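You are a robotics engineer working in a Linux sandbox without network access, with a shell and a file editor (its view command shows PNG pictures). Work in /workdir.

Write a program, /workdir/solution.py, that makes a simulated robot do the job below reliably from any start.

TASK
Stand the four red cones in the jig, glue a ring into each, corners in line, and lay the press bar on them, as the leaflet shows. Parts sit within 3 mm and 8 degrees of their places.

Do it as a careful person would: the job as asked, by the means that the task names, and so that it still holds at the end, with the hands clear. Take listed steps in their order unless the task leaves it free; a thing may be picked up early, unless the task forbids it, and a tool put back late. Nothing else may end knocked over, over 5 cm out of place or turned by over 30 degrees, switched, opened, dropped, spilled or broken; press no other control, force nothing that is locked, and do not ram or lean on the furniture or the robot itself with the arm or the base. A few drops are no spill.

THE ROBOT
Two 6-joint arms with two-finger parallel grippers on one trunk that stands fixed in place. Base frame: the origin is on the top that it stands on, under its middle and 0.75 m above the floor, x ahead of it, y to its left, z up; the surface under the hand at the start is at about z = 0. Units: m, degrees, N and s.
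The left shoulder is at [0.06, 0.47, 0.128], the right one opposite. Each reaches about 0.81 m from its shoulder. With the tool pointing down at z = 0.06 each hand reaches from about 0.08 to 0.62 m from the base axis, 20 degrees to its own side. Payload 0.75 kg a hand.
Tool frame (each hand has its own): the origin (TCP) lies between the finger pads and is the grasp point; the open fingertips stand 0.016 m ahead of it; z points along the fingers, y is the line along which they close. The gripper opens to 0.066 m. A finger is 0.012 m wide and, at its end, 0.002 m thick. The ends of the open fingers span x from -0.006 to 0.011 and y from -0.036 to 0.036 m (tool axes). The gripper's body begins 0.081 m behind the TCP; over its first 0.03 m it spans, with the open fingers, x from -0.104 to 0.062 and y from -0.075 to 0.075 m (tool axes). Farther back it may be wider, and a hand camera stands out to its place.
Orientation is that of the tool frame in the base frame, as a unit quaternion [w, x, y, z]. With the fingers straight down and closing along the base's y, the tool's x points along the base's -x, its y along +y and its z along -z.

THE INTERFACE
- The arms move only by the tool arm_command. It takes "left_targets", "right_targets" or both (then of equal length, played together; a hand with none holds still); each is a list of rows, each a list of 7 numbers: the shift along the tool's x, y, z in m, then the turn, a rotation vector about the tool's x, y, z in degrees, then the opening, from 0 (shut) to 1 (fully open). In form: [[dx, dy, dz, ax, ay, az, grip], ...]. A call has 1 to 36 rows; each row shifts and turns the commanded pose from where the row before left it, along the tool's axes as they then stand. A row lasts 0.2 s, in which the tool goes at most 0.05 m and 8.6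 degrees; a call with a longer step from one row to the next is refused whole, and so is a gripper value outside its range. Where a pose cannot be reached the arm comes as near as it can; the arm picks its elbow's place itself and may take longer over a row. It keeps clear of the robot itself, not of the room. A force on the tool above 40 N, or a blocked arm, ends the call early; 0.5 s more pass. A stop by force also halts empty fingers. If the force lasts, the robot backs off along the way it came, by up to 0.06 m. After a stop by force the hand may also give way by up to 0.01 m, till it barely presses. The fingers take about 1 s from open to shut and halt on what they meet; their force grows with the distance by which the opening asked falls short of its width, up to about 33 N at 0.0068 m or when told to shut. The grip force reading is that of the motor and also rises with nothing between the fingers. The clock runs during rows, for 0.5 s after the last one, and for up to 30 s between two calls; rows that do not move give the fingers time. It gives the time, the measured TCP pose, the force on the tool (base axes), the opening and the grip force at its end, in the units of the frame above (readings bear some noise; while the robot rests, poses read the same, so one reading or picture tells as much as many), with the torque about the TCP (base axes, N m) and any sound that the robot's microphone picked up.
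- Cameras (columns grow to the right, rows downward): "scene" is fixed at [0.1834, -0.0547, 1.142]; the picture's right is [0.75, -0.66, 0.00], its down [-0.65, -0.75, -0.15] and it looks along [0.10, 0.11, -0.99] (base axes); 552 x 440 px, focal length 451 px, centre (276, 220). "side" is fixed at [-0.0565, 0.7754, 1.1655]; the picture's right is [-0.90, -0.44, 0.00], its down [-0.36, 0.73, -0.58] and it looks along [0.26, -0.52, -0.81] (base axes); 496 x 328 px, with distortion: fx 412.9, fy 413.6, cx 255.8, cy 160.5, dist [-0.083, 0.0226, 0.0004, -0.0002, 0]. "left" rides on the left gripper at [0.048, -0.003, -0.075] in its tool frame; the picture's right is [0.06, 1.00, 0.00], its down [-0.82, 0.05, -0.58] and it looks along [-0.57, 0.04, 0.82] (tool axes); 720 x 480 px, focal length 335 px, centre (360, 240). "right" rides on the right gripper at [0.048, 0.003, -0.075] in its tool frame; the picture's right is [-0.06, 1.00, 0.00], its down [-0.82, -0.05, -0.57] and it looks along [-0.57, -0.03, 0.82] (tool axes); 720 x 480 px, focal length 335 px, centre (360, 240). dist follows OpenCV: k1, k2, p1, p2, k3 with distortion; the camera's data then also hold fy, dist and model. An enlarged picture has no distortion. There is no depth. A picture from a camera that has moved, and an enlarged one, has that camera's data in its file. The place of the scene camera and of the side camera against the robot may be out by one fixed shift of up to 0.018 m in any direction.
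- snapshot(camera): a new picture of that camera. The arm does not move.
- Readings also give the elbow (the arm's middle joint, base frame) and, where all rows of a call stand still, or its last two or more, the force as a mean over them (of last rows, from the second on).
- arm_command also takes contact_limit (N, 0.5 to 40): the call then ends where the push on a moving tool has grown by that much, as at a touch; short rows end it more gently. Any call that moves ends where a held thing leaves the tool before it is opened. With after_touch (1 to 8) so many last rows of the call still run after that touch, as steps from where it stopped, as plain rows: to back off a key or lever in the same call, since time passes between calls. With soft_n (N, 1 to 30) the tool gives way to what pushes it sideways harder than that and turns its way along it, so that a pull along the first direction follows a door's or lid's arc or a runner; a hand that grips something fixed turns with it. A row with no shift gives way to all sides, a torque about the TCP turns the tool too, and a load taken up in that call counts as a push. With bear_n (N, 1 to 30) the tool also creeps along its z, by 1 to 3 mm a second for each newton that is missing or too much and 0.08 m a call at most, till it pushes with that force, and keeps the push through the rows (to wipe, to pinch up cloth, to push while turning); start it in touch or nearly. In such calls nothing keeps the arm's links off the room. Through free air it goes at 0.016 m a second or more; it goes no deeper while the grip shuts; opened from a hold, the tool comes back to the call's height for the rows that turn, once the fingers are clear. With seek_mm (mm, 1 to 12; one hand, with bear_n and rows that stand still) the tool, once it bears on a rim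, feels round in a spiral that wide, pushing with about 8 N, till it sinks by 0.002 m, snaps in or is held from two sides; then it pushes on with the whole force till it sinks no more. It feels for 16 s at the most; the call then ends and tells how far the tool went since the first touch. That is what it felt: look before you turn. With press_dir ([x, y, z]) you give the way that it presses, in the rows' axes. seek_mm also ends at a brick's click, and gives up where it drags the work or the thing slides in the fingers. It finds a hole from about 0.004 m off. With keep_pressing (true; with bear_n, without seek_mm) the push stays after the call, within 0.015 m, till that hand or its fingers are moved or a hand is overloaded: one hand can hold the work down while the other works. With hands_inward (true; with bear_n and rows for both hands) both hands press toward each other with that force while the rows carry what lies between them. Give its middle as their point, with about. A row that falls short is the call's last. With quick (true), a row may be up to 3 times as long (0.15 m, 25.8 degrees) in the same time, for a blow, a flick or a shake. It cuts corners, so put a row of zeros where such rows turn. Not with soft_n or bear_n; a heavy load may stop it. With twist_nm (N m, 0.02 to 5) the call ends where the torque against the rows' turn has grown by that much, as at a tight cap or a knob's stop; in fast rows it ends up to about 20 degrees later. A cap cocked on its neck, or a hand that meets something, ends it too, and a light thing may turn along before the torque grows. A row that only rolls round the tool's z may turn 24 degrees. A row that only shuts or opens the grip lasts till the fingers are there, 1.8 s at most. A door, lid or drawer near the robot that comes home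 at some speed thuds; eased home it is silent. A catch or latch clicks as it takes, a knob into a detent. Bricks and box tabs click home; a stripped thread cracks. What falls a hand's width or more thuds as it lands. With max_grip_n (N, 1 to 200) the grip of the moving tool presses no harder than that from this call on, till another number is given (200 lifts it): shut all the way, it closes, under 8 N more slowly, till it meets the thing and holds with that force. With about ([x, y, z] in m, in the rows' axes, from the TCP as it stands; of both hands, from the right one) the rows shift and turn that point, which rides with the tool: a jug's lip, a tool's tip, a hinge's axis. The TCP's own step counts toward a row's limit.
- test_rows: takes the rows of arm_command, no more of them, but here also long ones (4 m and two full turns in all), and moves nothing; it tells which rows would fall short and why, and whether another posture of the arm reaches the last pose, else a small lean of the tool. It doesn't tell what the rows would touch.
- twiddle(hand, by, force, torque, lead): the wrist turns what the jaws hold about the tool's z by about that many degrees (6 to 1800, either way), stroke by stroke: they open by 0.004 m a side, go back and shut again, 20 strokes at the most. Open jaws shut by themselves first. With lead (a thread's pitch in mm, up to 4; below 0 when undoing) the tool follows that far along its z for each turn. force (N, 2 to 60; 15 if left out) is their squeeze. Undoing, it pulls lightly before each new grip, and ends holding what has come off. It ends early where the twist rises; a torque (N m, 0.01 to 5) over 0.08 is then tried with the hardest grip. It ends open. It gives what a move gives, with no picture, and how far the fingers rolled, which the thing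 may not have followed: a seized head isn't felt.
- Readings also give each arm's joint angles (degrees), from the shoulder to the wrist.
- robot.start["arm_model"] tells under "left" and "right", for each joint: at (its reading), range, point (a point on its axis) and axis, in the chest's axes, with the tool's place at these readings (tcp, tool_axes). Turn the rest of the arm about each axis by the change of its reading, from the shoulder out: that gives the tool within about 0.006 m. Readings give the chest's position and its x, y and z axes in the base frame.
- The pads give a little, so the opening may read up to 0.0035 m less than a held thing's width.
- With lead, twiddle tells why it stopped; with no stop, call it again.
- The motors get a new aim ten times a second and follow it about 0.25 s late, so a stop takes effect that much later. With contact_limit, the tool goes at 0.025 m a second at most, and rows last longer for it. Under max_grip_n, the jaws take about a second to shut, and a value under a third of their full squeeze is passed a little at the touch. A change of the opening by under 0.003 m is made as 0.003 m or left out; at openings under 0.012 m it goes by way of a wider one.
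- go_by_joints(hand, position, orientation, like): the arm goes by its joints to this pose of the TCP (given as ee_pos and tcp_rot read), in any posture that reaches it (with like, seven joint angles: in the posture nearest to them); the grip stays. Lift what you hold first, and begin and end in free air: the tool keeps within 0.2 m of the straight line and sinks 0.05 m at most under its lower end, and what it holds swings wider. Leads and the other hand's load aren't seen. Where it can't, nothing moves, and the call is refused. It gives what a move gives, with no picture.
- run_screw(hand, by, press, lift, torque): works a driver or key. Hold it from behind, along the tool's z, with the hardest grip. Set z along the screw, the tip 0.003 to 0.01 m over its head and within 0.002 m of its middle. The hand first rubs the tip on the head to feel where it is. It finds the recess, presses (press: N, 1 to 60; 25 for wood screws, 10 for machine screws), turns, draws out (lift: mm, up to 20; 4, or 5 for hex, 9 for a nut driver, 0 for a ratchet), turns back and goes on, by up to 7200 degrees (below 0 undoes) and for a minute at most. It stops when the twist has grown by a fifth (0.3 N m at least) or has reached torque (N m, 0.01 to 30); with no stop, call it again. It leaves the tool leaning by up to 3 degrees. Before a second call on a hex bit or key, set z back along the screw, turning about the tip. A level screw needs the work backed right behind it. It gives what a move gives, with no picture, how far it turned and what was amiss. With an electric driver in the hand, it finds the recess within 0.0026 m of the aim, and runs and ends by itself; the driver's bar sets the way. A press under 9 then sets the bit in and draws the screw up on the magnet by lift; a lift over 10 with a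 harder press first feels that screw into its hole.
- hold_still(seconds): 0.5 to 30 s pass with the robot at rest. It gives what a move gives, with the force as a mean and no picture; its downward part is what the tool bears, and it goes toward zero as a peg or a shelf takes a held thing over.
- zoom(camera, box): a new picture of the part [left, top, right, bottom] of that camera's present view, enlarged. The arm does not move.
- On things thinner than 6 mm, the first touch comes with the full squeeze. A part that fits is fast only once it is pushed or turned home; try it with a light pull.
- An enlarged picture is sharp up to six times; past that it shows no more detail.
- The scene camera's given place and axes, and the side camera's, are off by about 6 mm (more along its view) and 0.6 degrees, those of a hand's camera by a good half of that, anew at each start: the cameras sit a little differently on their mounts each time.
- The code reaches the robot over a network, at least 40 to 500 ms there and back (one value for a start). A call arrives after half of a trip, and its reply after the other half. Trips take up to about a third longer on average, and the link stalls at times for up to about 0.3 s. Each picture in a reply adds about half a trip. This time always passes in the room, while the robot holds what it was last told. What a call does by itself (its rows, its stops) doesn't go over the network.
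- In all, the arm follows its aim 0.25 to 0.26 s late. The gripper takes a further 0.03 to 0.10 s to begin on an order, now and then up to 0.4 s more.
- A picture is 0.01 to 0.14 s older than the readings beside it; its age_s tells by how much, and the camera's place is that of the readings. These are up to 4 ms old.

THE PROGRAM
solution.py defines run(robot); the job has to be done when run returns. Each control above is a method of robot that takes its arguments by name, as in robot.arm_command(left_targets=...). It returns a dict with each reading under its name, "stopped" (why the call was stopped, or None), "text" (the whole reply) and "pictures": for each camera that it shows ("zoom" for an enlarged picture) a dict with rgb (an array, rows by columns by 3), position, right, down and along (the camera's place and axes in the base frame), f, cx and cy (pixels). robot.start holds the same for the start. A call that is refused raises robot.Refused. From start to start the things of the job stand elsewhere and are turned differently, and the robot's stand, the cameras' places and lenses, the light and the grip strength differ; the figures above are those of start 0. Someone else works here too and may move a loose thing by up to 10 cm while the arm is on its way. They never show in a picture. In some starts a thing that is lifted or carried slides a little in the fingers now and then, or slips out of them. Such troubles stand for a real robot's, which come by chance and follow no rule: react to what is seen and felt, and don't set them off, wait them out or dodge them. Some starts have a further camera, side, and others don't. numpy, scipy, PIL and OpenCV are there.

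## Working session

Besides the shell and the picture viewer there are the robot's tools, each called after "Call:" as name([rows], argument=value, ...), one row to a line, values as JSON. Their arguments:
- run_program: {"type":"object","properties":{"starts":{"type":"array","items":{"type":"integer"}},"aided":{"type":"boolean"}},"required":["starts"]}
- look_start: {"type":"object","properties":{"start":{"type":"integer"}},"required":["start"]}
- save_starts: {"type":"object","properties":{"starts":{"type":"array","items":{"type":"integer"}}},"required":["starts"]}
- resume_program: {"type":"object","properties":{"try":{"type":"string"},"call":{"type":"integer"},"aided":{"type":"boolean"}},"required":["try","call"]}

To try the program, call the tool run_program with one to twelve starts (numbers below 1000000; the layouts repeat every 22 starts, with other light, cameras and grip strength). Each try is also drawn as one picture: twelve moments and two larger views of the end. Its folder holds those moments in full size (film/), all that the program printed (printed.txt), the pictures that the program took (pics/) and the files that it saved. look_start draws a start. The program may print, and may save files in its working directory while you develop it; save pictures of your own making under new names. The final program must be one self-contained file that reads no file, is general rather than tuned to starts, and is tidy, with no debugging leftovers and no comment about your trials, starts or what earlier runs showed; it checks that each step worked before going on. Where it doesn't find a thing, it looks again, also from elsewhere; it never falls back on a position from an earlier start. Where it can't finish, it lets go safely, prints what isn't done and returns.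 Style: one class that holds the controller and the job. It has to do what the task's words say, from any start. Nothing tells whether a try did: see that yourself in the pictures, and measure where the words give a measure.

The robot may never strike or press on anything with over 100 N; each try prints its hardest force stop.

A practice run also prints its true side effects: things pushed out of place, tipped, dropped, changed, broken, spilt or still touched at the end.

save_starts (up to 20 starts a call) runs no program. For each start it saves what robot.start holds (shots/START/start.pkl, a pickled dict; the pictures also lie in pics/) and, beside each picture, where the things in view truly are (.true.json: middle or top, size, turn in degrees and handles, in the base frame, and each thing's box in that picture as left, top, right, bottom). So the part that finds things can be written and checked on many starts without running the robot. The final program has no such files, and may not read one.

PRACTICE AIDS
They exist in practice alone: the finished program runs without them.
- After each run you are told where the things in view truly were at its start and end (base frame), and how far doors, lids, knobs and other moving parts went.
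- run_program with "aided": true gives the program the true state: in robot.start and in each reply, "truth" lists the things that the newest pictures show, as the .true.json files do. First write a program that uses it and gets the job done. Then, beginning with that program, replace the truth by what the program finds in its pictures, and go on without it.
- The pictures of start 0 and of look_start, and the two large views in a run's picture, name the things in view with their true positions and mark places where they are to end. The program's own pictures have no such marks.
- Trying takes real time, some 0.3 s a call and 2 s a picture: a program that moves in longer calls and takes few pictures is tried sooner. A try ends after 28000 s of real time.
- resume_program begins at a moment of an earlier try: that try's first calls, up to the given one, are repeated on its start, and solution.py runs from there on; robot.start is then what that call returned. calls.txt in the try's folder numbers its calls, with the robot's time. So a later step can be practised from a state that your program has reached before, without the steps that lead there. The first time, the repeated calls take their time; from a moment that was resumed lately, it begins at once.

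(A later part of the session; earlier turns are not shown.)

```bash
cd /workdir && sed -n 361,702p src/f_core.py
```

```text
    def spots(self, view, label):
        """Where the view shows patches like those of a kind that no known thing accounts for."""
        return list(colour_spots(view, KINDS[label], map(self.place, self.things(label))))

    def set_on_bench(self, name, place, looseness):
        """Believes a thing to rest at about a place, as flat as it can lie."""
        into = adjoint(inv(kind_of(name).rest))
        doubt = spread(0.2, 0.2, looseness, looseness, looseness, 0.3)
        self.set_node(name, None, levelled(label_of(name), place), into @ doubt @ into.T,
                      into @ ON_BENCH @ into.T)

    def match_resting(self, camera, label, spot):
        """The best fit, in an enlarged picture, of a thing that rests with its patch at a spot."""
        sort, into = KINDS[label], adjoint(inv(KINDS[label].rest))
        view = self.look_closely(camera, spot, sort.span)
        blockers, fits = self.blockers(view, None), []
        doubt = into @ (ON_BENCH + spread(0.6, 0.6, 0, 0, 0, 10)) @ into.T
        for yaw in sort.headings:
            guess = inv(view.frame) @ pose(spot * [1, 1, 0], turn(yaw * Z)) @ sort.rest
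            fits.append(fit_model(view, sort.parts, guess, doubt, blockers, tries=0))
            if len(fits) >= 4 and max(fit.share for fit in fits) > sort.usual:
                break
        return max(fits, key=lambda fit: fit.merit * (fit.count >= 20))

    def discover(self, view, label):
        """Adds the missing things of a kind that the view shows, unless they may have tumbled."""
        sort, fits = KINDS[label], []
        wanted = 0 if self.upset and sort.tumbled else len(self.missing(label))
        spots = filter(partial(self.is_free, view), self.spots(view, label) if wanted else ())
        for spot in itertools.islice(spots, wanted + 5):
            if sum(fit.share > sort.usual for fit in fits) < wanted:
                fits.append(self.match_resting(view.source, label, spot))
        for fit in sorted(fits, key=lambda fit: -fit.merit):
            if self.missing(label) and fit.share > (1 if label == "jig" else 0.8) * sort.usual and fit.count >= 20:
                name, place = self.missing(label)[0], self.place(view.camera) @ fit.relative
                if self.is_free(view, carry(place @ inv(sort.rest), sort.height * Z)):
                    self.set_on_bench(name, place, 100)
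                    self.absorb(view.camera, name, fit)

    def match_tumbled(self, view, label, spot):
        """The best fits of a thing that lies anyhow with its patch on the line of sight to a spot.

        It is tried as far down that line as it can lie, and on top of what the line meets.
        """
        sort, blockers, fits = KINDS[label], self.blockers(view, None), []
        line = on_plane(view, pixel_of(view, spot), np.arange(0.01, 0.2, 0.005)[:, None])
        deepest = min((point[2] for point in line if self.is_free(view, point)), default=0.2)
        top = line[self.room_round(np.c_[line, 0 * line[:, 0]]) < 0.005, 2].max(initial=0) + 0.005
        for lying in sort.tumbled:
            low, into = max(deepest, -lowest_point(sort.parts, lying)), adjoint(inv(lying))
            for height in (low, top)[:1 + (top > low + 0.015)]:
                guess = inv(view.frame) @ pose(on_plane(view, pixel_of(view, spot), height)[0]) @ lying
                fits.append(fit_model(view, sort.parts, guess, into @ TUMBLING @ into.T, blockers, tries=0))
        fits = [fit_model(view, sort.parts, fit.relative, TUMBLING / 2, blockers, 0.9) for fit in ranked(fits)[:12]]
        return ranked(fits)

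    def supported(self, view, label, fit):
        """A fit's pose, moved along the line of sight, as far as its size leaves open, to where it
        lies on something. None if it would float, or sink into the bench."""
        sort, place = KINDS[label], view.frame @ fit.relative
        sight = place[:3, 3] - view.frame[:3, 3]
        places = np.array([pose(share * sort.rough * sight) @ place for share in np.linspace(-2.5, 2.5, 41)])
        balls = placed_balls(places, sort.balls)
        if balls[0, :, 2].min() < -0.01 or self.room_round(balls[-1]).min() > 0.012:
            return None
        room = self.room_round(balls, hollows=False).min(1)
        return places[abs(room).argmin()] if room.min() < 0 < room.max() else place

    def discover_tumbled(self, view, overview, label, spot):
        """Adds a missing thing that a hand's view shows toward a spot, as the overview bears out best."""
        sort, name, options = KINDS[label], self.missing(label)[0], []
        for fit in self.match_tumbled(view, label, spot):
            place = self.supported(view, label, fit)
            if place is not None and fit.share > 0.8 * sort.usual:
                check = fit_model(overview, sort.parts, inv(overview.frame) @ place, IN_HAND / 3,
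                                  self.blockers(overview, None), tries=0)
                options.append((fit.merit * fit.count + check.merit * check.count, place))
        if options:
            place = max(options, key=lambda option: option[0])[1]
            if is_at_rest(label, place):
                self.set_on_bench(name, place, 6)
            else:
                self.set_node(name, None, place, IN_HAND)
            if self.observe(view, name):
                self.observe(overview, name)
            else:
                del self.nodes[name]

    def calibrate_camera(self, hand):
        """Finds how the hand's camera sits, from the fingertips that it sees."""
        view = self.snapshot(hand)
        fit = fit_model(view, fingertips(self.arms[hand].width), self.seen_from(view.camera, hand),
                        self.doubt_between(view.camera, hand), good=0.9)
        if fit.share > 0.6:
            self.absorb(view.camera, hand, fit)
        return view

    # ------------------------------------------------------------ keeping clear

    def arm_balls(self, hand, joints=None, opening=0.0):
        frames = chain(hand, self.joints(hand) if joints is None else joints)
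        fingers = finger_balls(max(self.arms[hand].width, opening))
        return np.concatenate([placed_balls(frames[1], UPPER_ARM), placed_balls(frames[3], FOREARM),
                               placed_balls(frames[6], GRIPPER), placed_balls(frames[6], fingers)], -2)

    def stands(self):
        return [(FOOT, np.eye(4))] + [(BASE, pose(SHOULDER[hand] * [1, 1, 0])) for hand in SIDE]

    def gaps(self, hand, path, touched=(), load=None):
        """For each posture and obstacle, the least distance from the arm and its load to it.

        Fingers and load may come near the touched things. load is a thing and its pose in the
        hand; without one, the fingers are taken to be open.
        """
        arm, path = self.arms[hand], np.atleast_2d(path)
        balls, as_read = (self.arm_balls(hand, path - k * arm.offsets, 0 if load else arm.opening)
                          for k in (0, 1))
        upper, body = len(UPPER_ARM), len(UPPER_ARM) + len(FOREARM) + len(GRIPPER)
        if load:
            carried = placed_balls(chain(hand, path)[-1] @ load[1], kind_of(load[0]).balls)
            balls = np.concatenate([balls, carried], 1)
        checks = [(parts, place, balls[:, upper:]) for parts, place in self.stands() + [(POLE, np.eye(4))]]
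        checks += [(FLOOR, np.eye(4), balls[:, :body if "bench" in touched else None]),
                   (NO_ENTRY, pose(SHOULDER[hand] * [1, 1, 0]), as_read[:, upper + len(FOREARM):])]
        if "jig" in self.nodes:
            bench = pose(self.place("jig")[:3, 3])
            checks += [(WALLS, bench, balls), (LEAFLET, bench, balls[:, :body])]
        for name in self.things():
            if name != arm.load and not (load and name == load[0]):
                checks.append((kind_of(name).parts, self.place(name),
                               balls[:, :body if name in touched else None]))
        other = self.arm_balls(other_hand(hand))
        apart = norm(balls[:, :body, None, :3] - other[:, :3], axis=-1)
        apart = (apart - balls[:, :body, None, 3] - other[:, 3]).min((1, 2)) - 0.02
        return np.stack([gap_to_model(*check).min(1) for check in checks] + [apart], 1)

    def posture(self, hand, tool):
        """The joint angles that bring the tool to a pose; None if the arm can't take them."""
        joints = solve_arm(hand, tool @ inv(self.nodes[hand].local))
        return None if joints is None or leeway(joints) < 0 else joints

    def strain(self, hand, tools, touched=(), load=None, leave=0.0):
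        """A cost of passing through these tool poses, once the other arm is out of the way.

        It is high near joint limits and obstacles, and where the arm has been stopped before.
        """
        path = [self.posture(hand, tool) for tool in tools]
        if any(joints is None for joints in path) or abs(np.diff(path, axis=0)).max(initial=0) > 45:
            return np.inf
        gaps, room = self.gaps(hand, path, touched, load).min(0)[:-1], leeway(np.array(path))
        if gaps.min() < -leave or room < 3:
            return np.inf
        failures = sum(abs(path - joints).max(1).min() < 12 for joints in self.arms[hand].shunned)
        return 150 * ((ramp(-gaps, -0.025, 0) ** 2).sum() + ramp(-room, -20, 0) ** 2 + failures)

    def load_of(self, hand):
        name = self.arms[hand].load
        return name and (name, self.nodes[name].local)

    def tracks(self, first, last, loaded):
        """Rough ways between two points: the straight one and, for a load, round the jig's near side."""
        tracks = [np.array([first, last])]
        if loaded:
            x, y, _ = self.place("jig")[:3, 3]
            ends = tracks[0].clip([-1, y - 0.28, -1], [x - 0.085, y + 0.28, 1])
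            corners = ends + 0.04 * np.sign(ends[::-1] - ends) * Y * (abs(ends[:, 1:2] - y) < 0.17)
            tracks += [np.vstack([first, corners[picked], last]) for picked in ([0], [1], [0, 1])]
        return tracks

    def route(self, hand, start, goal):
        """A path of joint angles from the start to the goal that keeps clear of everything.

        Arches over some rough ways are tried first; the best is then bent at random.
        A load is carried low, not far and over free bench.
        """
        load = self.load_of(hand)
        ends = self.gaps(hand, [start, goal], load=load)
        crowd = KDTree(np.vstack([carry(self.place(name), kind_of(name).balls[:, :3])[:, :2] for name in self.things()
                                  if name != self.arms[hand].load] + [[0, 0]]))

        def drafted(stops):
            path = np.vstack([np.linspace(a, b, 2 + int(abs(b - a).max() / 2))
                              for a, b in zip((start, *stops), (*stops, goal))])
            cost = 4 * efforts(hand, path).sum()
            if load:
                points = chain(hand, path)[-1][:, :3, 3]
                hazard = 4 * points[:, 2] + 4 * ramp(-crowd.query(points[:, :2])[0], -0.045, -0.015)
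                cost += 150 * hazard[1:] @ norm(np.diff(points, axis=0), axis=1)
            return Record(stops=stops, path=path, cost=cost)

        def better(best, way):
            if way.cost < best.cost:
                gone = np.r_[0, np.cumsum(abs(np.diff(way.path, axis=0)).max(1))][:, None]
                wanted = np.minimum(ends[0] + (gone - 3) / 1200, ends[1] + (gone[-1] - gone - 3) / 1200)
                gaps = self.gaps(hand, way.path, load=load)
                lack = (wanted.clip(max=MARGIN) - gaps).clip(min=0) * 1000
                way.touches = (gaps < np.minimum(0.004, ends.min(0) - 0.002)).any()
                way.clear = lack.max() < 3 and not way.touches
                way.cost += (lack ** 2 * (1 + 9 * ramp(-gaps, -0.012, 0))).sum() + 500 * way.touches
            return min(best, way, key=lambda way: way.cost)

        best = better(Record(cost=np.inf), drafted(np.linspace(start, goal, 7)[1:-1]))
        if load or not best.clear:
            tracks = self.tracks(*chain(hand, [start, goal])[-1][:, :3, 3], load)
            for way in sorted(map(drafted, arches(hand, start, goal, tracks)), key=lambda way: way.cost):
                best = better(best, way)
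        for trial in range(900):
            if best.clear or trial >= 100 and not best.touches:
                return best.path
            moved = self.random.random((len(best.stops), 1)) < 0.4
            bend = moved * self.random.standard_normal(6) * self.random.choice((2, 5, 12))
            best = better(best, drafted(np.clip(best.stops + bend, LOWEST, HIGHEST)))
        raise RuntimeError(f"the {hand} arm finds no free way")

    # ------------------------------------------------------------ moving

    def take_readings(self, reply):
        self.clock = reply["time_s"]
        for hand, arm in self.arms.items():
            w, x, y, z = reply[hand + "_tcp_rot"]
            arm.tool = pose(reply[hand + "_ee_pos"], Rotation.from_quat([x, y, z, w]).as_matrix())
            arm.width = reply[hand + "_gripper_width"]
            arm.reading = np.delete(reply[hand + "_joint angles"], 2) * joint_signs(hand)
            finer = solve_arm(hand, arm.tool)
            if finer is not None and abs(finer - arm.reading).max() < 0.6:
                arm.reading = finer

    def restart_command(self, hand):
        """At the start and after a stop, the commanded pose is the measured one."""
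        arm = self.arms[hand]
        arm.command, arm.commanded_tool, arm.lean = arm.reading, arm.tool, np.zeros(6)

    def send(self, hand, rows, **options):
        arm = self.arms[hand]
        before = arm.reading
        reply = self.robot.arm_command(**{hand + "_targets": rows}, **options)
        self.take_readings(reply)
        self.fade_slack(hand, abs(arm.reading - before).sum())
        stopped = reply["stopped"] or ""
        short = "out of reach" in reply["text"] and np.any(np.array(rows)[:, :6])
        if stopped or short:
            self.restart_command(hand)
            arm.adrift = not stopped
        if arm.load and ("left the tool" in stopped or arm.width < GRIPS[label_of(arm.load)].widths[0] / 2):
            name, arm.load, self.last_let_go = arm.load, None, self.clock
            self.forget(name)
            raise RuntimeError(f"the {name} slipped out of the fingers")
        if stopped or short:
            arm.shunned.append(self.joints(hand))
            raise RuntimeError(f"the {hand} arm was stopped: {stopped or 'out of reach'}")
        if arm.load:
            self.add_doubt(arm.load, CREEP)

    def realign(self, hand):
        """After a move that fell short the commanded pose is unknown, till it is given outright."""
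        arm = self.arms[hand]
        x, y, z, w = Rotation.from_matrix(arm.commanded_tool[:3, :3]).as_quat().tolist()
        self.take_readings(self.robot.go_by_joints(
            hand=hand, position=arm.commanded_tool[:3, 3].tolist(), orientation=[w, x, y, z],
            like=np.insert(arm.command * joint_signs(hand), 2, 0).tolist()))
        arm.adrift = False

    def play(self, hand, path, speed, pressing=False):
        """Runs the arm along a path of joint angles.

        Each joint's command leads by the play that friction leaves it, on the side to which it
        last moved, and by its sag, which shows only while the arm isn't pressing on something.
        """
        arm = self.arms[hand]
        aim = self.joints(hand)
        if not pressing:
            arm.sag = arm.command - aim - PLAY * arm.lean
        rows, arm.way_out = [], []
        for joints in paced(hand, path, speed):
            moves = abs(joints - aim) > 0.07
            arm.lean = np.where(moves, np.sign(joints - aim), arm.lean)
            aim = np.where(moves, joints, aim)
            arm.command = aim + arm.sag + PLAY * arm.lean
            goal = chain(hand, arm.command)[-1]
            whole = inv(arm.commanded_tool) @ goal
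            pieces = 1 + int(max(norm(whole[:3, 3]) / 0.049, norm(rotvec(whole)) / 8.5))
            for tool in between(arm.commanded_tool, goal, pieces):
                step = inv(arm.commanded_tool) @ tool
                rows.append([*map(float, step[:3, 3]), *map(float, rotvec(step)), arm.grip])
                arm.commanded_tool = tool
        for first in range(0, len(rows), 36):
            self.send(hand, rows[first:first + 36])

    def line(self, hand, *tools):
        """A path of joint angles through tool poses, in straight lines."""
        path, last = [self.joints(hand)], self.place(hand)
        for tool in tools:
            count = 1 + int(max(norm(tool[:3, 3] - last[:3, 3]) / 0.01, norm(rotvec(inv(last) @ tool)) / 3))
            path += [solve_arm(hand, step @ inv(self.nodes[hand].local))
                     for step in between(last, tool, count)]
            last = tool
        if any(joints is None or leeway(joints) < -3 for joints in path[1:]):
            raise RuntimeError(f"the {hand} arm can't reach there")

    def glide(self, hand, *tools, speed=0.5, pressing=False):
        self.play(hand, self.line(hand, *tools), speed, pressing)

    def swing(self, hand, goal):
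        """Goes to a posture by a free way, after gently leaving what the hand was at."""
        arm = self.arms[hand]
        out = self.line(hand, *arm.way_out)
        way = self.route(hand, out[-1], goal)
        pace = GRIPS[label_of(arm.load)].pace if arm.load else 1.25
        speeds = np.repeat([0.7, pace], [len(out), len(way) - 1])
        self.play(hand, np.vstack([out, way]), speeds, pressing=len(out) > 1)

    def travel(self, hand, tool):
        goal = self.posture(hand, tool)
        if goal is None:
            raise RuntimeError(f"the {hand} arm can't reach there")
        self.swing(hand, goal)

    def miss(self, hand, tool):
        """How far the hand is from a tool pose, in mm."""
        twist = to_twist(inv(tool) @ self.place(hand))
        return norm(twist[3:]) + 0.7 * norm(twist[:3])

    def settle(self, hand, tool, within, speed=0.5, tries=5):
        """Glides to a tool pose and corrects till it is within so many mm, unless it is held up."""
        miss = np.inf
        for _ in range(tries):
            self.glide(hand, tool, speed=speed)
            before, miss = miss, self.miss(hand, tool)
            if miss < within:
                break
            if miss > max(9, 0.85 * before):
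                self.arms[hand].shunned.append(self.joints(hand))
                raise RuntimeError(f"something is in the {hand} hand's way")

    def set_grip(self, hand, opening, **options):
        arm = self.arms[hand]
        if arm.grip != opening / FULL_OPENING:
            arm.grip, arm.opening = opening / FULL_OPENING, opening or arm.opening
            self.send(hand, [[0, 0, 0, 0, 0, 0, arm.grip]] * 2, **options)
```

```bash
cd /workdir && sed -n 1,290p src/g_job.py
```

```text
    # ------------------------------------------------------------ finding things

    def park(self, *hands):
        for hand in hands:
            if abs(self.joints(hand) - PARKED).max() > 5:
                self.swing(hand, PARKED)
            if self.arms[hand].adrift:
                self.realign(hand)

    def check_seat(self, name):
        """Counts a part as seated if it has been seen close enough to a seat; tells whether."""
        label = label_of(name)
        for socket in range(KINDS[label].count if label in SEAT_HEIGHT else 0):
            for seat in seats_of(label, socket):
                miss = inv(seat) @ self.seen_from("jig", name)
                if norm(miss[:3, 3] / [1, 1, 2]) < 0.004 and norm(rotvec(miss)) < 7:
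                    self.set_node(name, "jig", seat, spread(0.3, 0.3, 0.5, 0.4, 0.4, 0.4))
                    self.seated[label, socket] = name
                    if label == "ring" and self.last_let_go > self.fresh_until[socket] + 5:
                        self.unglued.append(socket)
                    return True
        return False

    def close_up(self, name):
        return self.zoom("scene", carry(self.place(name), kind_of(name).balls[:, :3]))

    def review(self):
        """The scene camera tells which loose things have gone from their places, and where to."""
        view = self.snapshot("scene")
        if "jig" in self.nodes:
            self.observe(view, "jig")
        for name in self.loose():
            self.add_doubt(name, 0.01 * self.nodes[name].wander)
            if not self.observe(view, name) and self.observe(self.close_up(name), name) is False:
                self.forget(name)
        for label in KINDS:
            self.discover(view, label)

    def look_down(self, spot):
        """Takes a hand's camera above a spot, from a side that varies; gives its view."""
        column = np.array([[*spot[:2], height, 0] for height in np.arange(0.01, 0.15, 0.01)])
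        top, options = column[self.room_round(column) < 0.015][-1, :3], []
        for hand, yaw, pitch in itertools.product(SIDE, range(-120, 121, 30), (-40, -25, -10, 10)):
            tool = pose(top, tool_axes(yaw, pitch)) @ pose((0.013, 0, -0.19))
            cost = self.strain(hand, [tool]) + 60 * self.random.random()
            if cost < np.inf:
                eye = Record(frame=tool @ CAMERA_MOUNT[hand], balls=np.zeros((0, 4)))
                options.append((cost + self.effort(hand, tool) - 100 * self.is_free(eye, spot), hand, tool))
        if options:
            _, hand, tool = min(options, key=lambda option: option[0])
            self.park(other_hand(hand))
            self.travel(hand, tool)
            return self.snapshot(hand)

    def search(self, label):
        """Looks from above for the missing things of a kind: where their colour shows, and then all over."""
        last, looked = self.last_seen.get(label, LOOKOUTS[0]), []
        aims = sorted(enumerate(self.spots(self.snapshot("scene"), label)[:5]),
                      key=lambda pair: 0.05 * pair[0] + norm(pair[1] - last))
        aims = [spot for _, spot in aims] + [last * [1, 1, 0], *LOOKOUTS]
        while self.missing(label) and aims and len(looked) < 14:
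            looked.append(aims.pop(0))
            overview = self.look_closely("scene", looked[-1], KINDS[label].span + 0.03)
            view = self.look_down(looked[-1])
            if view:
                if "jig" in self.nodes:
                    self.observe(view, "jig")
                self.discover(view, label)
                for spot in self.spots(view, label)[:3]:
                    if norm(pixel_of(view, spot) - pixel_of(view, looked[-1])) < 110:
                        if self.missing(label):
                            self.discover_tumbled(view, overview, label, spot)
                    elif norm(spot - looked, axis=1).min() > 0.06 and norm(spot - looked[-1]) < 0.25:
                        aims.insert(0, spot)
            if self.missing(label):
                self.park(*SIDE)

    def home_of(self, name):
        """The pose, from the jig, in which a thing belongs on the bench: at first, where it is found."""
        return self.homes.setdefault(name, levelled(label_of(name), self.seen_from("jig", name)))

    def survey(self):
        """Looks with the scene camera, then with the hands', till all is found."""
        self.review()
        if self.missing(*KINDS):
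            self.park(*SIDE)
            self.review()
        for label in KINDS:
            if self.missing(label):
                self.search(label)
            if self.missing("jig"):
                raise RuntimeError("the jig isn't to be found")
        for name in self.loose():
            self.home_of(name)
            self.check_seat(name)

    def calibrate_arm(self, hand):
        """Finds how the arm's readings are out, from the bench as its camera sees it."""
        side = SIDE[hand]
        for spot, yaw, pitch in (((-0.03, 0.22, 0.24), -70, -5), ((0, 0.3, 0.2), 10, -25)):
            spot = self.place("jig")[:3, 3] + np.multiply(spot, [1, side, 1])
            self.travel(hand, pose(spot, tool_axes(yaw * side, pitch)))
            view = self.snapshot(hand)
            for name in self.things():
                self.observe(view, name)
        self.park(hand)

    # ------------------------------------------------------------ taking hold

    def way_in(self, hand, name, grasp, leave=0.0):
        """The cost of bringing the open hand round a thing and of lifting it, brushing by so much leave.

        The fingertips may rest on the bench only to get at the rim of an upturned ring.
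        """
        tool = self.place(name) @ grasp
        upturned = label_of(name) == "ring" and self.place(name)[2, 2] < -0.9
        tips = lowest_point(fingertips(self.arms[hand].opening), tool) + 0.005 * upturned
        if tool[2, 2] > -0.2 or tips < 0.0005 - leave:
            return np.inf
        tools = [tool @ pose(-STAND_OFF * Z), tool, raised(tool, 0.03)]
        return self.strain(hand, tools, (name, "bench"), leave=leave) + 100 * ramp(-tips, -0.003, 0)

    def best_grasp(self, names, grip, onward):
        """The easiest way to take one of some things; onward adds the cost of what follows."""
        options, best = [], Record(cost=np.inf)
        for hand, (awkward, style) in itertools.product(SIDE, grip.grasps):
            ways = []
            for name, (cost, yaw) in itertools.product(names, grip.turns):
                grasp = spin(yaw * Z) @ style
                cost += awkward + self.way_in(hand, name, grasp)
                if cost < np.inf:
                    cost += self.effort(hand, self.place(name) @ grasp)
                    ways.append(Record(cost=cost, hand=hand, name=name, grasp=grasp))
            options += sorted(ways, key=lambda way: way.cost)[:2]
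        for way in sorted(options, key=lambda way: way.cost):
            if way.cost < best.cost:
                way.cost += onward(way.hand, way.name, way.grasp)
                best = min(best, way, key=lambda way: way.cost)
        if best.cost == np.inf:
            self.away.add(names[0])
            raise RuntimeError(f"neither hand has a way to take the {names[0]}")
        return best.hand, best.name, best.grasp

    def effort(self, hand, tool):
        """A cost of a tool pose that takes long to reach or is far from the arm's easiest posture."""
        joints = self.posture(hand, tool)
        moves = abs(joints - self.joints(hand)).max() + abs(self.joints(other_hand(hand)) - PARKED).max()
        return 0.1 * abs(joints - PARKED).sum() + 0.3 * moves

    def reach_for(self, hand, name, grasp):
        """Brings the open hand round a thing, looking at it all the way in.

        Tells whether that worked: if the thing turns out to lie otherwise, the hand draws back.
        """
        arm, first = self.arms[hand], self.place(name) @ grasp
        aim, limit = first, self.way_in(hand, name, grasp) + 200
        alike = [spin(yaw * Z) @ grasp for _, yaw in GRIPS[label_of(name)].turns]
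        self.travel(hand, aim @ pose(-STAND_OFF * Z))
        for step in range(3):
            seen = self.sees(hand, name) if step else self.sees(hand, name, "jig")
            grasp = min(alike, key=lambda option: norm(rotvec(inv(first) @ self.place(name) @ option)))
            change = to_twist(inv(aim) @ self.place(name) @ grasp)
            if not seen or norm(change[:3]) > 20 or norm(change[3:]) > (12 if step else 25) \
                    or self.way_in(hand, name, grasp, 0.001 + 0.001 * step) > limit:
                break
            aim = self.place(name) @ grasp
            lift = max(0, 0.002 - lowest_point(fingertips(arm.opening), aim))
            if step == 0:
                self.glide(hand, aim @ pose(-0.032 * Z), speed=0.7)
            elif norm((self.place(hand) - raised(aim, lift))[:3, 3]) > 0.0022:
                self.settle(hand, raised(aim, lift), 2, tries=2)
            if step > 1 or step == 1 and self.time_left() < 22:
                if lift > 0.001:
                    self.glide(hand, raised(self.place(hand), -lift), speed=0.3)
                return True
        if step:
            arm.shunned.append(self.joints(hand))
            self.glide(hand, aim @ pose(-STAND_OFF * Z))
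        if not seen:
            self.forget(name)
            self.discover(self.snapshot(hand), label_of(name))
            if name not in self.nodes:
                self.survey()
        return False

    def astray(self, label=None):
        """The loose things that have to be put back, since they lie amiss or out of the hands' way."""
        return [name for name in self.loose(label)
                if name in self.away or not is_at_rest(label_of(name), self.place(name))]

    def note_home(self, name):
        """A thing's home is where it is first taken from, unless someone has moved it since."""
        here = levelled(label_of(name), self.seen_from("jig", name))
        moved = norm(to_twist(inv(self.home_of(name)) @ here)) > 35
        if name not in self.astray() and (moved or name not in self.handled):
            self.homes[name] = here
        self.handled.add(name)

    def check_hold(self, hand, *others):
        """Looks at the load, which must still be held by the part by which it was taken."""
        arm = self.arms[hand]
        if not self.sees(hand, arm.load, *others):
            raise RuntimeError(f"the {arm.load} doesn't show in the hand")
        if arm.width < arm.least_width:
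            raise RuntimeError(f"the {arm.load} has slid too far in the fingers")

    def pick(self, label, grip, among, onward):
        """Grips one among the things of a kind and lifts it clear; gives the hand."""
        for hand in SIDE:
            self.set_grip(hand, grip.opening)
        for _ in range(5):
            if not among(label):
                raise RuntimeError(f"found no {label} to take")
            hand, name, grasp = self.best_grasp(among(label), grip, onward)
            self.park(other_hand(hand))
            if self.reach_for(hand, name, grasp):
                break
        else:
            raise RuntimeError(f"the {name} doesn't stay in one place")
        arm = self.arms[hand]
        self.note_home(name)
        self.set_grip(hand, 0, max_grip_n=grip.force)
        if not grip.widths[0] < arm.width < grip.widths[1]:
            self.forget(name)
            raise RuntimeError(f"the fingers missed the {name}")
        arm.load, arm.grasp, arm.least_width = name, self.seen_from(name, hand), grip.widths[0]
        self.away.add(name)
        self.hand_over(name, hand, spread(2, 2, 2, 1.5, 1.5, 1.5))
        tools = [raised(self.place(hand), height) for height in np.arange(0.02, 0.13, 0.015)]
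        clear = (tool for tool in tools if self.strain(hand, [tool], load=self.load_of(hand)) < np.inf)
        self.glide(hand, raised(next(clear, tools[0]), 0.01), speed=0.7)
        self.check_hold(hand)
        return hand

    # ------------------------------------------------------------ setting down

    def best_seat(self, hand, name, grasp, socket):
        """The cost of the easiest seat for a thing held so, and that seat."""
        label, options = label_of(name), []
        grip, touched = GRIPS[label], (name, self.seated.get(("cone", socket)))
        for seat in seats_of(label, socket):
            tools = [raised(self.place("jig") @ seat, height) @ grasp
                     for height in np.linspace(grip.hover, grip.release, 3)]
            cost = self.strain(hand, tools, touched)
            if cost < np.inf:
                cost += self.way_back(hand, tools[-1], touched)[0] + self.effort(hand, tools[0])
            options.append((cost, seat))
        return min(options, key=lambda option: option[0])

    def fetch(self, label, socket):
        """Takes a thing of a kind; gives the hand and the seat to which it is to go."""
        hand = self.pick(label, GRIPS[label], self.loose, lambda *way: self.best_seat(*way, socket)[0])
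        name, held = self.load_of(hand)
        cost, seat = self.best_seat(hand, name, inv(held), socket)
        if cost == np.inf:
            raise RuntimeError(f"the {name} can't be brought to its seat as it is held")
        return hand, seat

    def tool_for(self, hand, seat, height):
        """The tool pose that holds the hand's load at a height above a pose on the jig."""
        return raised(self.place("jig") @ seat, height) @ inv(self.load_of(hand)[1])

    def look_at_load(self, hand):
        """The hand's camera looks, and the scene camera at the nozzle and at the bar's holes."""
        name = self.arms[hand].load
        self.check_hold(hand, "jig", *self.things("cone"))
        for point in carry(self.place(name), CLOSE_UPS.get(name, np.zeros((0, 3)))):
            self.look_closely("scene", point, 0.08, "jig", *self.things("cone"), name)

    def hover(self, hand, seat, height):
        self.travel(hand, self.tool_for(hand, seat, height))
        self.look_at_load(hand)

    def bring(self, hand, seat, height, within):
        """Moves the load to a height above a pose on the jig, till it is seen there."""
        for _ in range(4):
            self.settle(hand, self.tool_for(hand, seat, height), within)
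            self.look_at_load(hand)
            if self.miss(hand, self.tool_for(hand, seat, height)) < within + 1.5:
                break

    def way_back(self, hand, tool, touched):
        """The cost of the easiest way for the open hand to draw back, and that way."""
        ways = []
        for swing in (0, 15, -15, 30, -30):
            swung = pose(tool[:3, 3], turn(swing * Z) @ tool[:3, :3])
            way = between(tool, swung @ pose(-WITHDRAWAL * Z), 3)
            ways.append((self.strain(hand, way, touched) + abs(swing), way))
        return min(ways, key=lambda way: way[0])
```

```bash
cd /workdir && sed -n 291,562p src/g_job.py
```

```text
    def let_go(self, hand, *touched):
        """Opens the hand and plans its way out; fingers that are caught in something rise first."""
        arm = self.arms[hand]
        opening, arm.load = arm.opening, None
        self.set_grip(hand, opening)
        for _ in range(4):
            if arm.width < opening - 0.003:
                self.set_grip(hand, max(arm.width - 0.003, 0))
                self.glide(hand, raised(self.place(hand), 0.003), speed=0.2)
                self.set_grip(hand, opening)
        arm.way_out = self.way_back(hand, self.place(hand), touched)[1]

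    def release(self, hand, socket, seat):
        """Lets the load drop into its seat, draws back and checks that it sits there."""
        name, self.last_let_go = self.arms[hand].load, self.clock
        self.set_node(name, "jig", seat, spread(2, 2, 3, 2, 2, 2))
        try:
            self.let_go(hand, name, self.seated.get(("cone", socket)))
            self.glide(hand, *self.arms[hand].way_out)
            if not (self.sees(hand, name, "jig", *self.seated.values()) and self.check_seat(name)):
                raise RuntimeError(f"the {name} doesn't sit right")
        finally:
            if name not in self.seated.values():
                self.forget(name)

    def best_rest(self, hand, name, grasp):
        """The cost of the easiest way to set a thing down at or near its home, and its pose then.

        The hand returns to where it took the thing, however that has since been seen to sit in it.
        """
        label, arm, best = label_of(name), self.arms[hand], (np.inf, None)
        home = self.place("jig") @ self.home_of(name) @ (arm.grasp if arm.load else grasp) @ inv(grasp)
        home, ways = levelled(label, home) @ inv(KINDS[label].rest), landings(label, grasp)
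        shifts = [(0, 0), *itertools.product((0.025, 0.05, 0.1, 0.15, 0.25), range(0, 360, 45))]
        options = [(cost - ways[0][0] + 20000 * reach + 10 * min(abs(yaw), 60), reach, bearing, yaw, landing)
                   for (cost, landing), (reach, bearing) in itertools.product(ways, shifts)
                   for yaw in range(-180, 180, 30 if reach > 0.05 else 15)]
        for cost, reach, bearing, yaw, landing in sorted(options, key=lambda option: option[0]):
            if cost < best[0]:
                place = home @ pose(reach * turn(bearing * Z)[:, 0], turn(yaw * Z)) @ landing
                cost += (label == "bottle") * 1000 * (norm(place[:2, 2]) - SIDE[hand] * place[1, 2])
                cost += self.strain(hand, [raised(place, height) @ grasp for height in (0.03, 0)],
                                    ["bench"], (name, inv(grasp)))
                if cost < best[0]:
                    cost += self.way_back(hand, place @ grasp, (name, "bench"))[0] / 4
                    best = min(best, (cost, inv(self.place("jig")) @ place), key=lambda option: option[0])
        return best

    def carry_home(self, hand):
        """Takes the load to above the place where it is to be set down; gives that place."""
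        name = self.arms[hand].load
        for step in range(3):
            cost, place = self.best_rest(hand, name, inv(self.load_of(hand)[1]))
            if cost == np.inf:
                raise RuntimeError(f"there is no room to set the {name} down")
            if not step or self.miss(hand, self.tool_for(hand, place, 0.03)) > 30:
                self.travel(hand, self.tool_for(hand, place, 0.03))
                self.sees(hand, name, "jig")
            else:
                break
        return place

    def set_down(self, hand, place):
        """Lowers the load to a place and lets it go. If it lands askew, it has to be found anew."""
        name = self.arms[hand].load
        tool = self.tool_for(hand, place, -0.001)
        self.glide(hand, tool)
        if self.miss(hand, tool) > 4:
            self.glide(hand, tool)
        self.set_on_bench(name, self.place(name), 4)
        self.let_go(hand, name, "bench")
        if name != "bottle" or norm((place - self.home_of(name))[:2, 3]) < 0.04:
            self.away.discard(name)
        if angle_between(place[:3, 2], self.seen_from("jig", name)[:3, 2]) > 14:
            self.forget(name)
            self.upset = True

    # ------------------------------------------------------------ the steps

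    def prepare(self):
        for hand in SIDE:
            self.calibrate_camera(hand)
        self.park(*SIDE)
        self.survey()
        for hand in SIDE:
            self.calibrate_arm(hand)
        self.calibrated = True

    def stand_cone(self, socket):
        hand, seat = self.fetch("cone", socket)
        self.hover(hand, seat, GRIPS["cone"].hover)
        self.bring(hand, seat, 0.03, 3)
        self.settle(hand, self.tool_for(hand, seat, GRIPS["cone"].release), 2.5, tries=3)
        self.release(hand, socket, seat)

    def best_bead(self, hand, socket, grasp):
        """The cost of the easiest way to draw the nozzle along a seat, and the bottle's poses.

        The nozzle points at the middle of the stretch, so that it leans clear of the rim.
        """
        best, cone = (np.inf, None), self.seated["cone", socket]
        for (first, last), tilt, yaw, roll in itertools.product(
                ((-120, 120), (-60, 120), (-120, 60)), (25, 35, 45, 55), range(0, 360, 30), range(-50, 51, 25)):
            arc = [yaw + k for k in range(first, last + 1, 30) if tilt < 50 or abs(k) <= 90]
            cost = (tilt - 25) ** 2 / 6 + 15 * (9 - len(arc))
            axes = tool_axes(yaw, tilt, roll - heading(grasp[:3, 2]))
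            bead = [pose(glue_spot(socket, direction), axes) @ inv(NOZZLE) for direction in arc]
            tools = [self.place("jig") @ dab @ grasp for dab in bead]
            tools = [raised(tools[len(tools) // 2], 0.04), *tools, raised(tools[-1], 0.04)]
            if cost < best[0] and self.posture(hand, tools[0]) is not None:
                cost += self.effort(hand, tools[0])
                cost += self.strain(hand, tools, [cone], ("bottle", inv(grasp))) if cost < best[0] else 0
                best = min(best, (cost, bead), key=lambda option: option[0])
        return best

    def lay_bead(self, hand, socket, depth):
        """Draws the nozzle round most of a cone's seat, aimed a depth below it."""
        cost, bead = self.best_bead(hand, socket, inv(self.load_of(hand)[1]))
        if cost == np.inf:
            raise RuntimeError("the nozzle can't be brought to the seat")
        inward = (SOCKET_Y[socket] * Y - carry(bead[0], NOZZLE[:3, 3])) * [1, 1, 0]
        first = pose(0.002 * inward / norm(inward)) @ bead[0]
        self.hover(hand, bead[len(bead) // 2], 0.03)
        self.bring(hand, first, 0.013, 2)
        self.settle(hand, self.tool_for(hand, first, 0), 2.5, 0.3, tries=2)
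        self.glide(hand, *(self.tool_for(hand, dab, -depth) for dab in bead[1:]), speed=0.17, pressing=True)
        self.fresh_until[socket] = self.clock + OPEN_TIME
        self.arms[hand].way_out = [raised(self.place(hand), 0.035)]

    def glue_on(self, socket):
        """The area, in square mm, of the glue that shows on a cone's seat."""
        cone = self.seated["cone", socket]
        view = self.look_closely("scene", self.place(cone)[:3, 3], 0.05, cone)
        corners = np.array([glue_spot(socket, direction) for direction in range(30, 391, 60)])
        middle = np.vstack([np.linspace(a, b, 32, endpoint=False) for a, b in zip(corners, corners[1:])])
        outward = (middle - SOCKET_Y[socket] * Y) * [1, 1, 0] / 0.0275
        seat = middle + np.arange(-4, 4.1)[:, None, None] / 1000 * outward
        return look_up(colour_map(view, "white"), pixel_of(view, carry(self.place("jig"), seat))).sum()

    def put_glue(self, socket):
        hand = self.pick("bottle", GRIPS["bottle"], self.loose,
                         lambda hand, _, grasp: self.best_bead(hand, socket, grasp)[0])
        for depth in (0.001, 0.003, 0.005):
            self.lay_bead(hand, socket, depth)
            place = self.carry_home(hand)
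            if self.glue_on(socket) > 150:
                return self.set_down(hand, place)
        raise RuntimeError("no glue shows on the seat")

    def time_left(self):
        """The seconds for which glue that waits for its ring is still fresh."""
        return min((until - self.clock for socket, until in enumerate(self.fresh_until)
                    if until > self.clock and ("ring", socket) not in self.seated), default=np.inf)

    def check_fresh(self, socket, needed):
        if self.clock + needed > self.fresh_until[socket]:
            raise RuntimeError("the glue would be dry before the ring is in")

    def glue_ring(self, socket):
        """Puts glue on a cone's seat and sets a ring into it while the glue is fresh."""
        if not self.loose("ring"):
            raise RuntimeError("found no ring")
        self.put_glue(socket)
        hand, seat = self.fetch("ring", socket)
        self.check_fresh(socket, 6)
        self.hover(hand, seat, GRIPS["ring"].hover)
        if self.time_left() > 9:
            self.bring(hand, seat, 0.02, 4)
        bite = 0.016 - lowest_point(fingertips(self.arms[hand].width), inv(self.load_of(hand)[1]))
        self.settle(hand, self.tool_for(hand, seat, max(bite, RING_BITE) + 0.003), 2, 0.3, tries=2)
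        self.check_fresh(socket, 0)
        self.release(hand, socket, seat)

    def put_back(self, label, attempt):
        """Takes up a thing that has gone astray and sets it down where, and as, it lay before."""
        hand = self.pick(label, stray_grip(label, attempt), self.astray, lambda *way: self.best_rest(*way)[0])
        self.set_down(hand, self.carry_home(hand))
        self.park(hand)

    def hole_misses(self):
        """Where the underside of each of the bar's holes is from the top of its pin."""
        holes = carry(self.seen_from("jig", "bar"), HOLES)
        return holes - np.sign(holes[:, 1:2]) * PIN_Y * Y - PIN_TOP * Z

    def lay_bar(self):
        hand, seat = self.fetch("bar", 0)
        level = PIN_TOP - SEAT_HEIGHT["bar"] - HOLES[0, 2]
        self.hover(hand, seat, GRIPS["bar"].hover)
        self.bring(hand, seat, level + 0.012, 2)
        for _ in range(8):
            for _ in range(10):
                self.glide(hand, self.tool_for(hand, seat, level + 0.005), speed=0.3)
                if norm(self.hole_misses()[:, :2], axis=1).max() < 0.0012:
                    break
            self.look_at_load(hand)
            if norm(self.hole_misses()[:, :2], axis=1).max() < 0.0018:
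                self.glide(hand, self.tool_for(hand, seat, level - 0.011), speed=0.2)
                self.add_doubt("bar", spread(1.5, 0.3, 0.5, 1, 1, 2))
                self.look_at_load(hand)
                if self.hole_misses()[:, 2].max() < -0.003:
                    break
        else:
            raise RuntimeError("the bar doesn't go onto the pins")
        self.glide(hand, self.tool_for(hand, seat, GRIPS["bar"].release), speed=0.2)
        self.release(hand, 0, seat)

    # ------------------------------------------------------------ the job

    def left_to_do(self):
        """The steps of the task that aren't done, in their order, each with what it is called."""
        cones = [(f"stand a cone in socket {socket + 1}", partial(self.stand_cone, socket))
                 for socket in range(4) if ("cone", socket) not in self.seated]
        rings = [(f"glue a ring into cone {socket + 1}", partial(self.glue_ring, socket))
                 for socket in RING_ORDER if ("ring", socket) not in self.seated]
        return cones + rings + [("lay the press bar on the rings", self.lay_bar)] * (("bar", 0) not in self.seated)

    def chores(self):
        texts = {f"put the {name} back": label_of(name) for name in self.astray() + self.missing("bottle")}
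        return [(text, partial(self.put_back, label, self.tries[text])) for text, label in texts.items()]

    def recover(self):
        """Draws the hands back from whatever they were at, sets down what they hold and parks them."""
        self.take_readings(self.robot.hold_still(seconds=1.0))
        for hand, arm in self.arms.items():
            if arm.load:
                self.glide(hand, raised(self.place(hand), 0.05))
                self.set_down(hand, self.carry_home(hand))
            elif arm.grip == 0 or self.gaps(hand, self.joints(hand)).min() < MARGIN:
                self.let_go(hand, *self.things(), "bench")
        self.park(*SIDE)

    def attempt(self, action):
        """Tells whether an action went through."""
        try:
            action()
        except (RuntimeError, self.robot.Refused) as trouble:
            print("Trouble:", trouble)
            return False
        return True

    def next_step(self):
        """Looks at the bench and takes a step: first a chore, unless that has been tried in vain."""
        if any(arm.load for arm in self.arms.values()):
            self.recover()
        if not self.calibrated:
            self.prepare()
        self.survey()
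        chores, steps = self.chores(), self.left_to_do()[:1]
        self.upset = bool(chores)
        if chores or steps:
            text, step = min(chores + steps, key=lambda entry: self.tries[entry[0]] - 2 * (entry in chores))
            self.tries[text] += 1
            step()
            if (text, step) in steps:
                self.tries.clear()

    def work(self):
        self.take_readings(self.robot.hold_still(seconds=0.5))
        for _ in range(MOST_STEPS):
            if (self.left_to_do() or self.chores()) and not self.attempt(self.next_step):
                self.upset = True
                any(self.attempt(self.recover) for _ in range(3))
        any(self.attempt(self.recover) for _ in range(3))
        for text, _ in self.left_to_do() + self.chores():
            print("Not done:", text)
        for socket in self.unglued:
            print(f"Not done: the ring of cone {socket + 1} fell in where there was no fresh glue")


def run(robot):
    Assembly(robot).work()
```

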